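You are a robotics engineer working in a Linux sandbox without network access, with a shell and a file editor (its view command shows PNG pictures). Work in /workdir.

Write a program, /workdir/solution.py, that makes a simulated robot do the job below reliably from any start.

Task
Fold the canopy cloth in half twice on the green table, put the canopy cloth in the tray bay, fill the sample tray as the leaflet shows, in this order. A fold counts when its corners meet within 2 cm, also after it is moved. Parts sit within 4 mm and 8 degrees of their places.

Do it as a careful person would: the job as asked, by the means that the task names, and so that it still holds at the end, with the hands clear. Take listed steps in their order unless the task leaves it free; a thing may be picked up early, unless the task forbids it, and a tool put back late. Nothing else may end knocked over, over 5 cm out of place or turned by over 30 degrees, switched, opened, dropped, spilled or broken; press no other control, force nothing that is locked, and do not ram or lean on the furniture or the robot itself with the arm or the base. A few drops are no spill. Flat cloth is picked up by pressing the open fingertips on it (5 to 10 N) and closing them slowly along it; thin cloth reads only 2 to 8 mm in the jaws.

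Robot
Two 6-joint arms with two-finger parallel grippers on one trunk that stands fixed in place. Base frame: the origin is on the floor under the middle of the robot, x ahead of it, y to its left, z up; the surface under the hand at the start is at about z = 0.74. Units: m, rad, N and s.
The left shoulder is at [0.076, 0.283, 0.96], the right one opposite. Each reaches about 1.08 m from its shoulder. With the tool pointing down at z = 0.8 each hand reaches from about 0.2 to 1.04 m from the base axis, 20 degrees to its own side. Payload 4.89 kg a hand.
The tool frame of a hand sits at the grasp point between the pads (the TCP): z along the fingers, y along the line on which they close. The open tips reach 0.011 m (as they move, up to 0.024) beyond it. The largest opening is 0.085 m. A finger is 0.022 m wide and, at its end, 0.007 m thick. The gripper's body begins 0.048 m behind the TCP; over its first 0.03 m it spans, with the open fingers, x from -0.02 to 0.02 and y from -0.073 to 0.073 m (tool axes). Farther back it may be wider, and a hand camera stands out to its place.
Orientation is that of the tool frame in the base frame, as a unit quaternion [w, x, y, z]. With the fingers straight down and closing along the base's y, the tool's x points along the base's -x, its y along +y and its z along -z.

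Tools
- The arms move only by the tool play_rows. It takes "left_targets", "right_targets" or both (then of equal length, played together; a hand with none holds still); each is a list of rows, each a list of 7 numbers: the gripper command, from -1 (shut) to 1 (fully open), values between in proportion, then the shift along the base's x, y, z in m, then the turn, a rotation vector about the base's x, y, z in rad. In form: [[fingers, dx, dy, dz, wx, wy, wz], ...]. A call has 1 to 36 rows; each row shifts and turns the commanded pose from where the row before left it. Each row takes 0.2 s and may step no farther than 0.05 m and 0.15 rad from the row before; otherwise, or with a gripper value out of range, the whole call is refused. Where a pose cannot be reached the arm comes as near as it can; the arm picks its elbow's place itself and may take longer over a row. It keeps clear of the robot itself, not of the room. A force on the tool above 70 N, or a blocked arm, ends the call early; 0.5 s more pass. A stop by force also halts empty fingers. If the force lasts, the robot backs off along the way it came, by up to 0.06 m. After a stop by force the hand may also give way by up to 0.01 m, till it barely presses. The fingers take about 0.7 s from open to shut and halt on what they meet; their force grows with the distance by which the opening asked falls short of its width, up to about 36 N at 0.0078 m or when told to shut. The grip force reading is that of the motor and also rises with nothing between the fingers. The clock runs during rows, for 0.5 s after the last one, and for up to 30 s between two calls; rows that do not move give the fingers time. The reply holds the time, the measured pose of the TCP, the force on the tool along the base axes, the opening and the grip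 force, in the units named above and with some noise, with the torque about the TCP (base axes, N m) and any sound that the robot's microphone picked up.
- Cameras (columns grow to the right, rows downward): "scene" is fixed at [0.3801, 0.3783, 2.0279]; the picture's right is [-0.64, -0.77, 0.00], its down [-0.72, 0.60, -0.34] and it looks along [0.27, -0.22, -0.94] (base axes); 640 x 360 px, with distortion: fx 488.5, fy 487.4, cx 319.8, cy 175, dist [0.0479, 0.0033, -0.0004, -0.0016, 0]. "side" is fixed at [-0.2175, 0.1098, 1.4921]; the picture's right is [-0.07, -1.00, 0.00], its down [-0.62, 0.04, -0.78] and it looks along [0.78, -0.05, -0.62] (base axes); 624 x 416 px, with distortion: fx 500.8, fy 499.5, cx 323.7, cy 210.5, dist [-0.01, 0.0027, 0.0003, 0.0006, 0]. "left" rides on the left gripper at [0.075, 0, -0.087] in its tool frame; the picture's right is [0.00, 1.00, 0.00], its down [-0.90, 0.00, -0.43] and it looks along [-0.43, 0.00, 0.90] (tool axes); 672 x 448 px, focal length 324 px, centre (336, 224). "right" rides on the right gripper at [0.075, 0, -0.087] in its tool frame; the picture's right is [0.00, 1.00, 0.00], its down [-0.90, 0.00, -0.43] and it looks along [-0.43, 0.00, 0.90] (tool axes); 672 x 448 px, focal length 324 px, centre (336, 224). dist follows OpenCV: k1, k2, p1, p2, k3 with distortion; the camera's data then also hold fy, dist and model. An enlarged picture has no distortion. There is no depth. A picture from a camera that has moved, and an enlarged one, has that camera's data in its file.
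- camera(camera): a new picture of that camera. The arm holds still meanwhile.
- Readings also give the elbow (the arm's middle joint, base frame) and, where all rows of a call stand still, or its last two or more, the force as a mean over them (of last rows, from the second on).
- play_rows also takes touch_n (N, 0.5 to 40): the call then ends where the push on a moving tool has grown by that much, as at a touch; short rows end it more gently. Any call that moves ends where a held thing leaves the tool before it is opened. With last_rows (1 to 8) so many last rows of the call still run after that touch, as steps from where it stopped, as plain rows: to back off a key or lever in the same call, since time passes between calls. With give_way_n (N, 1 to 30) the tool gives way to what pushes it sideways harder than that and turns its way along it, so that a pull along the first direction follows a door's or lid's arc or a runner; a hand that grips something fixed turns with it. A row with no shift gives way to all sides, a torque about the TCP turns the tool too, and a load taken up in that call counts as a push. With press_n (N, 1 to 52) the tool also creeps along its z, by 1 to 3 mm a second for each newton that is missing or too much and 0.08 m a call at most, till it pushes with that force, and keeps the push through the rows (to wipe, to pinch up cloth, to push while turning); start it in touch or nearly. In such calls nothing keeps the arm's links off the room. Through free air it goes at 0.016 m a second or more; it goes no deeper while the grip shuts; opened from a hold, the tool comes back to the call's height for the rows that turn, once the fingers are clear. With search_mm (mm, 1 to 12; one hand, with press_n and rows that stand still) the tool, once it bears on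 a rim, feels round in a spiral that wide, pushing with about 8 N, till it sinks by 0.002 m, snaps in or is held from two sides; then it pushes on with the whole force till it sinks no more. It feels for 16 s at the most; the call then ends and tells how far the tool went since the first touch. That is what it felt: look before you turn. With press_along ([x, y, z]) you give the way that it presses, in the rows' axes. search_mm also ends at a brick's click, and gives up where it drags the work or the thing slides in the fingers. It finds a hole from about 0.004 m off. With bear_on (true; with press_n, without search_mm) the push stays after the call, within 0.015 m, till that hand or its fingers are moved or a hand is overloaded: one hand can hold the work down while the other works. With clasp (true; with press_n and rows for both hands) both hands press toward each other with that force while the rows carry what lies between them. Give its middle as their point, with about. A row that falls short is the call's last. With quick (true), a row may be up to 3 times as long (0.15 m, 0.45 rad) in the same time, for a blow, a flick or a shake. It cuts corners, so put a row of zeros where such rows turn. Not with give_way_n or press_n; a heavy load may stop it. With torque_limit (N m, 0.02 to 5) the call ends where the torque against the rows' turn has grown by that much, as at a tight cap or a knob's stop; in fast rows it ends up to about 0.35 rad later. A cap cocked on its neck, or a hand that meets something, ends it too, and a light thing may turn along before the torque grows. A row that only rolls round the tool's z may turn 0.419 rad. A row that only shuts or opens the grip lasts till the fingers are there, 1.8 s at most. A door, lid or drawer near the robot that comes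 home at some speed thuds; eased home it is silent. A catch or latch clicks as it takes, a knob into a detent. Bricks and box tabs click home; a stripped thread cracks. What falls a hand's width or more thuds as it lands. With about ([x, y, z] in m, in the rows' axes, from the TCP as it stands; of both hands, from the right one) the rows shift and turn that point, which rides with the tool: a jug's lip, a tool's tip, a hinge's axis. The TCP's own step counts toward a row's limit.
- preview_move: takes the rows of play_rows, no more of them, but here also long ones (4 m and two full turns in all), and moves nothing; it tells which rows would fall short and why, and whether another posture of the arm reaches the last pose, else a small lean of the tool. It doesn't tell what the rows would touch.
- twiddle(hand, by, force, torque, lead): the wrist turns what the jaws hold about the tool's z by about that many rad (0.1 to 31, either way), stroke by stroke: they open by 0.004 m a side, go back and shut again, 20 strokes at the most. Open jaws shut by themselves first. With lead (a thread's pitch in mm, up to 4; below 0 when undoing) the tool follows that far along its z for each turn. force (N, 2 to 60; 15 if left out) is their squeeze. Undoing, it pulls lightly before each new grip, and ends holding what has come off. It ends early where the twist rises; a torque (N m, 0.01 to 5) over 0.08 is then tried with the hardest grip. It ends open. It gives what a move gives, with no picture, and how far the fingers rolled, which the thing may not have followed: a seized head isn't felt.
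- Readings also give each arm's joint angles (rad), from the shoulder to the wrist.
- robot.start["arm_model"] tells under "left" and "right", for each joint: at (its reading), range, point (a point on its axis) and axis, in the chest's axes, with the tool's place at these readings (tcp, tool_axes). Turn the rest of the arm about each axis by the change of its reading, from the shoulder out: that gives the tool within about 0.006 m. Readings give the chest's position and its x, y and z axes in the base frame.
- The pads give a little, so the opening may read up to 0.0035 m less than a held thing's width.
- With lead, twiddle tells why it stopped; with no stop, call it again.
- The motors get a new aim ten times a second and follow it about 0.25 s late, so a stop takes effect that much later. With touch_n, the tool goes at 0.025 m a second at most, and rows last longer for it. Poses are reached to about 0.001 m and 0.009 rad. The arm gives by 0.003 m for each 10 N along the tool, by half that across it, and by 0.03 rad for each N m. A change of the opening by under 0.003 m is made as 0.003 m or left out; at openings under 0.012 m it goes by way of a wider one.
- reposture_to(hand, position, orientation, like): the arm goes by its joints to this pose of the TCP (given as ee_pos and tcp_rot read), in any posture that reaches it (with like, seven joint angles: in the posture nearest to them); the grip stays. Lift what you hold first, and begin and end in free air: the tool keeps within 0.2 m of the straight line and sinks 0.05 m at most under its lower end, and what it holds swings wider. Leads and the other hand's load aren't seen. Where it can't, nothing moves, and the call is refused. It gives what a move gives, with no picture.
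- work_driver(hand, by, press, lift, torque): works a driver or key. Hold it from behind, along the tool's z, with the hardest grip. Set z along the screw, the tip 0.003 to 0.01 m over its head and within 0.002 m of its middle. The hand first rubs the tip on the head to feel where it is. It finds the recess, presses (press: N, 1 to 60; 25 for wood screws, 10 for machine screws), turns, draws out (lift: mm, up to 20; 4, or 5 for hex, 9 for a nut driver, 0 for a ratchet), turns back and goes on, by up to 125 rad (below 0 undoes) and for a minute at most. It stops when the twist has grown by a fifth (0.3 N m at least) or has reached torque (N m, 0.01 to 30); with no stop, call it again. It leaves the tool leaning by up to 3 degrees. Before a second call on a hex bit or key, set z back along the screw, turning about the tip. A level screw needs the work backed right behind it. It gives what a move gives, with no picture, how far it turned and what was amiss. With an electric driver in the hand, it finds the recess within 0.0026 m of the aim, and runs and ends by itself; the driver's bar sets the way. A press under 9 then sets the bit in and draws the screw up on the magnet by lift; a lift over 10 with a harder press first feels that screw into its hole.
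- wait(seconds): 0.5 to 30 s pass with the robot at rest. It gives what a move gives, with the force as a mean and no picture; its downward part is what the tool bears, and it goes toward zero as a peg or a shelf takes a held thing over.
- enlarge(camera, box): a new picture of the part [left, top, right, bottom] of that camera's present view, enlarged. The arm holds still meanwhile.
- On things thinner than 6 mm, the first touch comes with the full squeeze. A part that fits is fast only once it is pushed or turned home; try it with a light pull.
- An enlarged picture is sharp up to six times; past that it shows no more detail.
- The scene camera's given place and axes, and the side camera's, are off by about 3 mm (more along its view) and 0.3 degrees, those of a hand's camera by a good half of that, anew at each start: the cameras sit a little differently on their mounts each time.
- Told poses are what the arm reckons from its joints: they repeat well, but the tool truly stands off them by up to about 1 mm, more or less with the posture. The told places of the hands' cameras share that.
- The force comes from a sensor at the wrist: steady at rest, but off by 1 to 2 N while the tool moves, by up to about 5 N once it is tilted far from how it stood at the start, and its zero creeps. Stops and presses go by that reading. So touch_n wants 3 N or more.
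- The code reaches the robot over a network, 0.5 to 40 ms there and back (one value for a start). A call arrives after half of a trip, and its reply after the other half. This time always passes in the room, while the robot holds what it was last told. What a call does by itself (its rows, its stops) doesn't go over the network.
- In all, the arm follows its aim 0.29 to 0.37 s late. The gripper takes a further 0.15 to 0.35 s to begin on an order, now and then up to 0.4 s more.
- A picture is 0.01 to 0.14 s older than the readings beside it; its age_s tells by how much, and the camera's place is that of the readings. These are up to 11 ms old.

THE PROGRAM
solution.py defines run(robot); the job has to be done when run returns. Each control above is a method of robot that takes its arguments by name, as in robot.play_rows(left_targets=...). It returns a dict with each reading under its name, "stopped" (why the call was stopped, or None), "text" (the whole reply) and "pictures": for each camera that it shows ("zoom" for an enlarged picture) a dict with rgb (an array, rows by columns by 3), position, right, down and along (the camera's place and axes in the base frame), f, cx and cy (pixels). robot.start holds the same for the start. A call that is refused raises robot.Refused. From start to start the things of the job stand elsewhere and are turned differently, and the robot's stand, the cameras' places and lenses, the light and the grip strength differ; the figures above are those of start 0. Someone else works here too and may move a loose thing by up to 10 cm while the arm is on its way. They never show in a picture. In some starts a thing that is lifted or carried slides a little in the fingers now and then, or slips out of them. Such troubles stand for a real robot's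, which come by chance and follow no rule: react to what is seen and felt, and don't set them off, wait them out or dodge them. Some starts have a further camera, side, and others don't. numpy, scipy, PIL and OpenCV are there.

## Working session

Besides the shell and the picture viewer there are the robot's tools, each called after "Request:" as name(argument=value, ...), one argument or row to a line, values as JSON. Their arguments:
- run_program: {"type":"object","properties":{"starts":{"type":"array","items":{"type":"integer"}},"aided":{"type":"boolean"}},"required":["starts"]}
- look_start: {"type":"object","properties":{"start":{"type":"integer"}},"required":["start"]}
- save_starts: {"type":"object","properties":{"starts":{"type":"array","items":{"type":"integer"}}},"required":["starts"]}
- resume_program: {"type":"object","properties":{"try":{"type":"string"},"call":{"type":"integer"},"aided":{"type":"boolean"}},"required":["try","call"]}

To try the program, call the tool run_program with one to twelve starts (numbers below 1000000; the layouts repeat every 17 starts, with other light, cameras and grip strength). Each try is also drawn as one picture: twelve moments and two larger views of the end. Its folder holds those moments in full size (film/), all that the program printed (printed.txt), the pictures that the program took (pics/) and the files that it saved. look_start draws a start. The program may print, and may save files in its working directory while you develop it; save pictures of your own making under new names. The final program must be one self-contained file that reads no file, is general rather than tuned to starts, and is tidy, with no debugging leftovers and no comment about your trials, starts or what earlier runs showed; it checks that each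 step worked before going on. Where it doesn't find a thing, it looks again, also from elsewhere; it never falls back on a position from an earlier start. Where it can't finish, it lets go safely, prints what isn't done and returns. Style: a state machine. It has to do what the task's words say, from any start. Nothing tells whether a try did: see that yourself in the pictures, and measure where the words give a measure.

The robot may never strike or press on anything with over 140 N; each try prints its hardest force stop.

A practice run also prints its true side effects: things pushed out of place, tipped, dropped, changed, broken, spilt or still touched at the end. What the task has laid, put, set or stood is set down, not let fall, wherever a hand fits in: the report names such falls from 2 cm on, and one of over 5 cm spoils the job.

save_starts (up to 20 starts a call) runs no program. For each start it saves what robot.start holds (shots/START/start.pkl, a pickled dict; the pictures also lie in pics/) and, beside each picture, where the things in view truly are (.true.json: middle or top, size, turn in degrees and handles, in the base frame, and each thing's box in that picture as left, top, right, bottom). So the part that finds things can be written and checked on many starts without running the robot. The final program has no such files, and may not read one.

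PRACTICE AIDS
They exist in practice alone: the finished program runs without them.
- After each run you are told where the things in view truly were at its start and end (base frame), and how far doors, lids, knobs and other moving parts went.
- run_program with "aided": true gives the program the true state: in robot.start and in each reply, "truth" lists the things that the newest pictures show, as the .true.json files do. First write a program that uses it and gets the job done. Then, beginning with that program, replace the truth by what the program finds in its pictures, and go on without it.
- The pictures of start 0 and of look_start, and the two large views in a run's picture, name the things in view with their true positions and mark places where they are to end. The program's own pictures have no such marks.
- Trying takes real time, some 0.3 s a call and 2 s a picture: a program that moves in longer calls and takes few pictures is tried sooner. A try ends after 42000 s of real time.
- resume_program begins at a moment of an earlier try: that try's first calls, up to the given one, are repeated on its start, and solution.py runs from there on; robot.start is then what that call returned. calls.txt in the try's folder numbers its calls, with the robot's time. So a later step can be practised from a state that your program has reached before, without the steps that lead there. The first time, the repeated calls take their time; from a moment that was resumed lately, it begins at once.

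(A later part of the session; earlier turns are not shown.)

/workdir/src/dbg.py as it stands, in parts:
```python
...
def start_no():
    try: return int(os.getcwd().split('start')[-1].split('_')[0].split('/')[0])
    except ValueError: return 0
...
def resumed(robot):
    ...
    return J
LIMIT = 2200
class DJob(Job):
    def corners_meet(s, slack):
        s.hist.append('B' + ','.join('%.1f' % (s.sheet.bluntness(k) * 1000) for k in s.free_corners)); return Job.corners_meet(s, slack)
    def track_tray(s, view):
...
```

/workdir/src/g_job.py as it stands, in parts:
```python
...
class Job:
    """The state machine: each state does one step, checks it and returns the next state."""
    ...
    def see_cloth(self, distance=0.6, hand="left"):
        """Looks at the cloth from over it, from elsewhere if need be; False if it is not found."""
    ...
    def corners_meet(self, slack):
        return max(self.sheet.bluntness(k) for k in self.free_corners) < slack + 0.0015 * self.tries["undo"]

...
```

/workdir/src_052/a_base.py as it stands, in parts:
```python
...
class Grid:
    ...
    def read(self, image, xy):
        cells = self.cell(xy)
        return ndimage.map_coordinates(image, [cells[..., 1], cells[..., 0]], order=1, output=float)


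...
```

```bash
cd /workdir && python - <<'E'
s=open('src/dbg.py').read()
s=s.replace("for k in s.free_corners)); return Job.corners_meet(s, slack)","for k in s.free_corners)); return Job.corners_meet(s, slack) and not (s.now == FORCE.get(start_no(), os.environ.get('UNDO')) and not s.tries['undo'])").replace("LIMIT = 2200","LIMIT = 2200\nFORCE = {}")
open('src/dbg.py','w').write(s)
E
sed -i "/if now=='choose_fold': print/d" fake2.py
./build.sh a_base.py b_scene.py c_sheet.py d_cloth.py e_parts.py f_fill.py g_job.py dbg.py && for s in 0 2 4 5 6; do UNDO=inspect_bay timeout 500 python fake2.py $s 2>&1 | tail -4 | cut -c1-400; grep -A14 "STATE undo_fold" tmp/notes.txt | cut -c1-60 | sed -n '3,4p;9,10p'; done
cat > src/x_exp54.py <<'E'
def run(robot):
    global LIMIT
    J = resumed(robot); J.before = J.now = 'x'; J.hist = []; J.see_cloth(0.35); J.free_corners = [2]; LIMIT = J.rig.last['time'] + 420
    J.run(J.undo_fold, stop=('pat_packet',))
E
./build.sh a_base.py b_scene.py c_sheet.py d_cloth.py e_parts.py f_fill.py g_job.py dbg.py x_exp54.py
```

```text
start 0
0.66 s 0.66 s 0.99/1,1,1,1 P2 0.99/2,1,1,1 h3=0.5(0) fold_once 0.49 B1.8,1.1 e 0.49 fold_again 0.25 pat_packet 0.25 B0.9 e 0.24 stow 0.25 B1.7 undo_fold P1 0.99/2,2,0,1 h3=0.6(0) fold_once 0.49 B1.9,1.1 e 0.49 fold_again 0.25 pat_packet 0.25 B0.9 e 0.24 stow 0.25 B1.7
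411 s 221 calls {'tray': [0.12, -0.31]}
133 242 l [174. -80. 161.] F[0. 0. 0.] w85.0 []
133 242   ! 
136 246 l [174. -80.  20.] F[0. 0. 0.] w4.0 ['press_n', 'pre
136 246   ! 
start 2
0.66 s 0.66 s 0.99/2,2,1,2 P2 0.99/2,1,0,1 h3=-0.0(0) fold_once 0.49 B0.9,1.4 e 0.49 fold_again 0.24 pat_packet 0.25 B1.1 e 0.24 stow 0.25 B1.9 undo_fold P1 0.99/1,1,1,1 h3=0.4(0) fold_once 0.49 B1.0,1.3 e 0.49 fold_again 0.24 pat_packet 0.25 B1.1 e 0.24 stow 0.25 B2.0
423 s 226 calls {'tray': [0.12, -0.3]}
136 250 r [175. -73. 161.] F[0. 0. 0.] w85.0 []
136 250   ! 
139 254 r [175. -73.  20.] F[0. 0. 0.] w4.0 ['press_n', 'pre
139 254   ! 
   unreachable spread left [ 0.176 -0.074  0.064] [0.979 1.735 1.165]
   unreachable spread left [ 0.176 -0.074  0.064] [0.979 1.735 1.165]
0.66 s 0.66 s 0.99/2,1,1,2 P2 0.99/2,2,1,1 h3=-0.0(0) fold_once 0.49 B0.7,1.8 e 0.49 fold_again 0.24 pat_packet 0.25 B1.4 e 0.24 stow 0.25 B1.3 undo_fold P1 0.99/2,1,1,2 h3=0.0(0) fold_once 0.49 B0.8,1.8 e 0.49 fold_again 0.24 pat_packet 0.25 B1.4 e 0.24 stow 0.25 B1.8
424 s 226 calls {'tray': [0.12, -0.3]}
136 250 r [ 593. -397.  312.] F[0. 0. 0.] w85.0 []
136 250   ! 
139 257 l [174. -72.  22.] F[0. 0. 0.] w24.0 ['touch_n']
139 257   ! 
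   unreachable spread left [-0.163 -0.045  0.038] [ 0.981  1.845 -0.909]
   unreachable spread left [-0.163 -0.045  0.029] [ 0.98   1.858 -0.909]
0.66 s 0.66 s 0.99/2,1,1,1 P2 0.99/2,2,1,1 h3=-0.0(0) fold_once 0.50 B1.5,1.3 e 0.49 fold_again 0.25 pat_packet 0.25 B0.8 e 0.24 stow 0.25 B1.3 undo_fold P1 0.99/2,2,1,1 h3=0.5(0) fold_once 0.50 B1.5,1.3 e 0.49 fold_again 0.25 pat_packet 0.25 B0.8 e 0.24 stow 0.25 B1.3
413 s 221 calls {'tray': [0.12, -0.31]}
133 243 l [175. -79. 161.] F[0. 0. 0.] w85.0 []
133 243   ! 
136 247 l [175. -79.  20.] F[0. 0. 0.] w4.0 ['press_n', 'pre
136 247   ! 
   unreachable spread right [ 0.044 -0.048  0.049] [ 0.981  1.857 -0.346]
0.66 s 0.66 s 0.99/2,1,1,1 P2 0.99/1,1,0,1 h3=0.5(0) fold_once 0.50 B1.2,1.3 e 0.49 fold_again 0.25 pat_packet 0.25 B1.1 e 0.24 stow 0.25 B1.4 undo_fold P1 0.99/2,2,1,1 h3=0.0(0) fold_once 0.50 B1.1,1.3 e 0.49 e 0.49 e 0.49 e 0.49 e 0.49 e 0.49 e 0.49 e 0.49 e 0.49 e 0.49 e 0.49 e 0.49 e 0.49 e 0.49 e 0.49 e 0.49 e 0.49 e 0.49 e 0.49 e 0.49 e 0.49 e 0.49 e 0.49 e 0.49 e 0.49 e 0.49 e 0.49 e 0.49 e
Stopped, as the cloth could not be brought to the table's edge. Not done: fold the cloth in half twice; put the cloth in the tray bay; set the red handle in its socket; set the black handle in its socket; set the blue handle in its socket; set the yellow handle in its socket; set the black runner in its socket; set the white runner in its socket; set the brown knob in its socket; set the pink knob
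543 s 339 calls {'tray': [0.12, -0.31]}
137 252 r [175. -81. 161.] F[0. 0. 0.] w85.0 []
137 252   ! 
140 256 r [175. -81.  20.] F[0. 0. 0.] w4.0 ['press_n', 'pre
140 256   ! 
```

Request:
resume_program(
  try="052_start818",
  call=188,
  aided=true,
)

```text
start 818: the program ran to its end; ended at 862 s after 216 calls; force stops 0; side effects: none; picture: runs/054_start818/film.png
truly, at the start (base frame, m): canopy cloth middle [0.812, 0.187, 0.758], its own corners [[0.752, 0.297, 0.741], [0.803, 0.202, 0.741], [0.852, 0.158, 0.744], [0.78, 0.227, 0.777]], 22% lying open; green table top [0.94, 0.11, 0.74], turned -90.0 degrees; tray bay top [0.914, -0.115, 0.745], turned -90.0 degrees; red sample handle middle [0.966, -0.293, 0.779], turned 33.0 degrees; black sample handle middle [1.069, -0.321, 0.779], turned 177.0 degrees; blue sample handle middle [0.992, -0.394, 0.779], turned 81.0 degrees; yellow sample handle middle [0.712, -0.414, 0.779], turned 16.0 degrees; black sample runner middle [0.806, -0.362, 0.762], turned 131.0 degrees; white sample runner middle [0.638, -0.364, 0.762], turned -137.0 degrees; brown sample knob middle [0.685, -0.295, 0.759], turned -52.0 degrees; pink sample knob middle [0.755, -0.285, 0.759], turned 39.0 degrees; brown sample ferrule middle [0.883, -0.44, 0.767], turned 124.0 degrees; gold sample ferrule middle [0.872, -0.396, 0.767], turned -61.0 degrees; silver sample finial middle [0.906, -0.305, 0.755], turned 160.0 degrees; teal sample finial middle [0.809, -0.268, 0.755], turned 100.0 degrees; sample tray middle [0.822, -0.115, 0.752], turned -90.0 degrees
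truly, at the end (base frame, m): canopy cloth middle [0.671, 0.169, 0.745], its own corners [[0.742, 0.107, 0.745], [0.74, 0.105, 0.741], [0.737, 0.11, 0.746], [0.736, 0.102, 0.741]], 26% lying open; green table top [0.94, 0.11, 0.74], turned -90.0 degrees; tray bay top [0.914, -0.115, 0.745], turned -90.0 degrees; red sample handle middle [0.966, -0.293, 0.779], turned 33.0 degrees; black sample handle middle [1.069, -0.321, 0.779], turned 177.0 degrees; blue sample handle middle [0.992, -0.394, 0.779], turned 81.0 degrees; yellow sample handle middle [0.712, -0.414, 0.779], turned 16.0 degrees; black sample runner middle [0.806, -0.362, 0.762], turned 131.0 degrees; white sample runner middle [0.638, -0.364, 0.762], turned -137.0 degrees; brown sample knob middle [0.685, -0.295, 0.759], turned -52.0 degrees; pink sample knob middle [0.755, -0.285, 0.759], turned 39.0 degrees; brown sample ferrule middle [0.883, -0.44, 0.767], turned 124.0 degrees; gold sample ferrule middle [0.872, -0.396, 0.767], turned -61.0 degrees; silver sample finial middle [0.906, -0.305, 0.755], turned 160.0 degrees; teal sample finial middle [0.809, -0.268, 0.755], turned 100.0 degrees; sample tray middle [0.822, -0.115, 0.752], turned -90.0 degrees
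undo_fold P1 0.32 s 0.32 P2 0.38 s 0.39 P2 0.53 s 0.53 P2 0.79 s 0.58 P2 0.97/7,6,3,7 e0 0.98/4,5,4,8 e3 0.99/4,6,3,5 SQ-9 1.00/4,5,3,4 SQ-6 1.00/5,5,3,4 h3=0.3(1) fold_once 0.51 [3,12,282] B2.7,2.8 e 0.50 [7,14,282] fold_again 0.26 [5,5,9]
```

```bash
cd /workdir; ls; cat build.sh; wc -l src/*
```

```text
__pycache__
build.sh
crn.py
curl.py
dev.py
f1.py
f1b.py
fake.py
fake2.py
fake3.py
flat.py
flat2.py
flip.py
gal.py
hist.py
kite.py
lib0.py
mont.py
moved.py
nn.sh
notch.py
notch2.py
packs.py
pair.py
pdata.py
pics
pk.py
rem.py
runs
sh2.py
sheet.py
shots
sk.py
snaps.py
solution.py
src
src_020
src_021
src_022
src_024
src_028
src_029
src_030a
src_030b
src_031
src_037
src_038
src_039
src_042
src_043
src_047
src_052
start0
steps.py
strips.py
t10.py
t11.py
t12.py
t13.py
t14.py
t15.py
t16.py
t17.py
t18.py
t19.py
t2.py
t20.py
t21.py
t22.py
t23.py
t24.py
t25.py
t26.py
t27.py
t28.py
t29.py
t3.py
t30.py
t31.py
t32.py
t4.py
t40.py
t41.py
t42.py
t43.py
t5.py
t53.py
t6.py
t7.py
t8.py
t9.py
t_scene.py
tab.py
tmp
tr2.py
tr3.py
tr4.py
vis.py
vw.py
#!/bin/bash
# build.sh a b c -> solution.py ; stdin appended if "-" is given
cd /workdir/src; cat "$@" > /workdir/solution.py; python3 -m py_compile /workdir/solution.py
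   491 src/a_base.py
   261 src/b_scene.py
   214 src/c_sheet.py
   768 src/d_cloth.py
   148 src/dbg.py
   310 src/e_parts.py
   375 src/f_fill.py
   438 src/g_job.py
    37 src/x_carry.py
     2 src/x_cloth.py
    17 src/x_drop.py
    47 src/x_exp.py
    39 src/x_exp38.py
    31 src/x_exp44.py
    14 src/x_exp45.py
    26 src/x_exp48.py
    22 src/x_exp53.py
     4 src/x_exp54.py
    10 src/x_look.py
     9 src/x_parts.py
    73 src/x_pinch.py
     2 src/x_res.py
    21 src/x_spread.py
  3359 total
```

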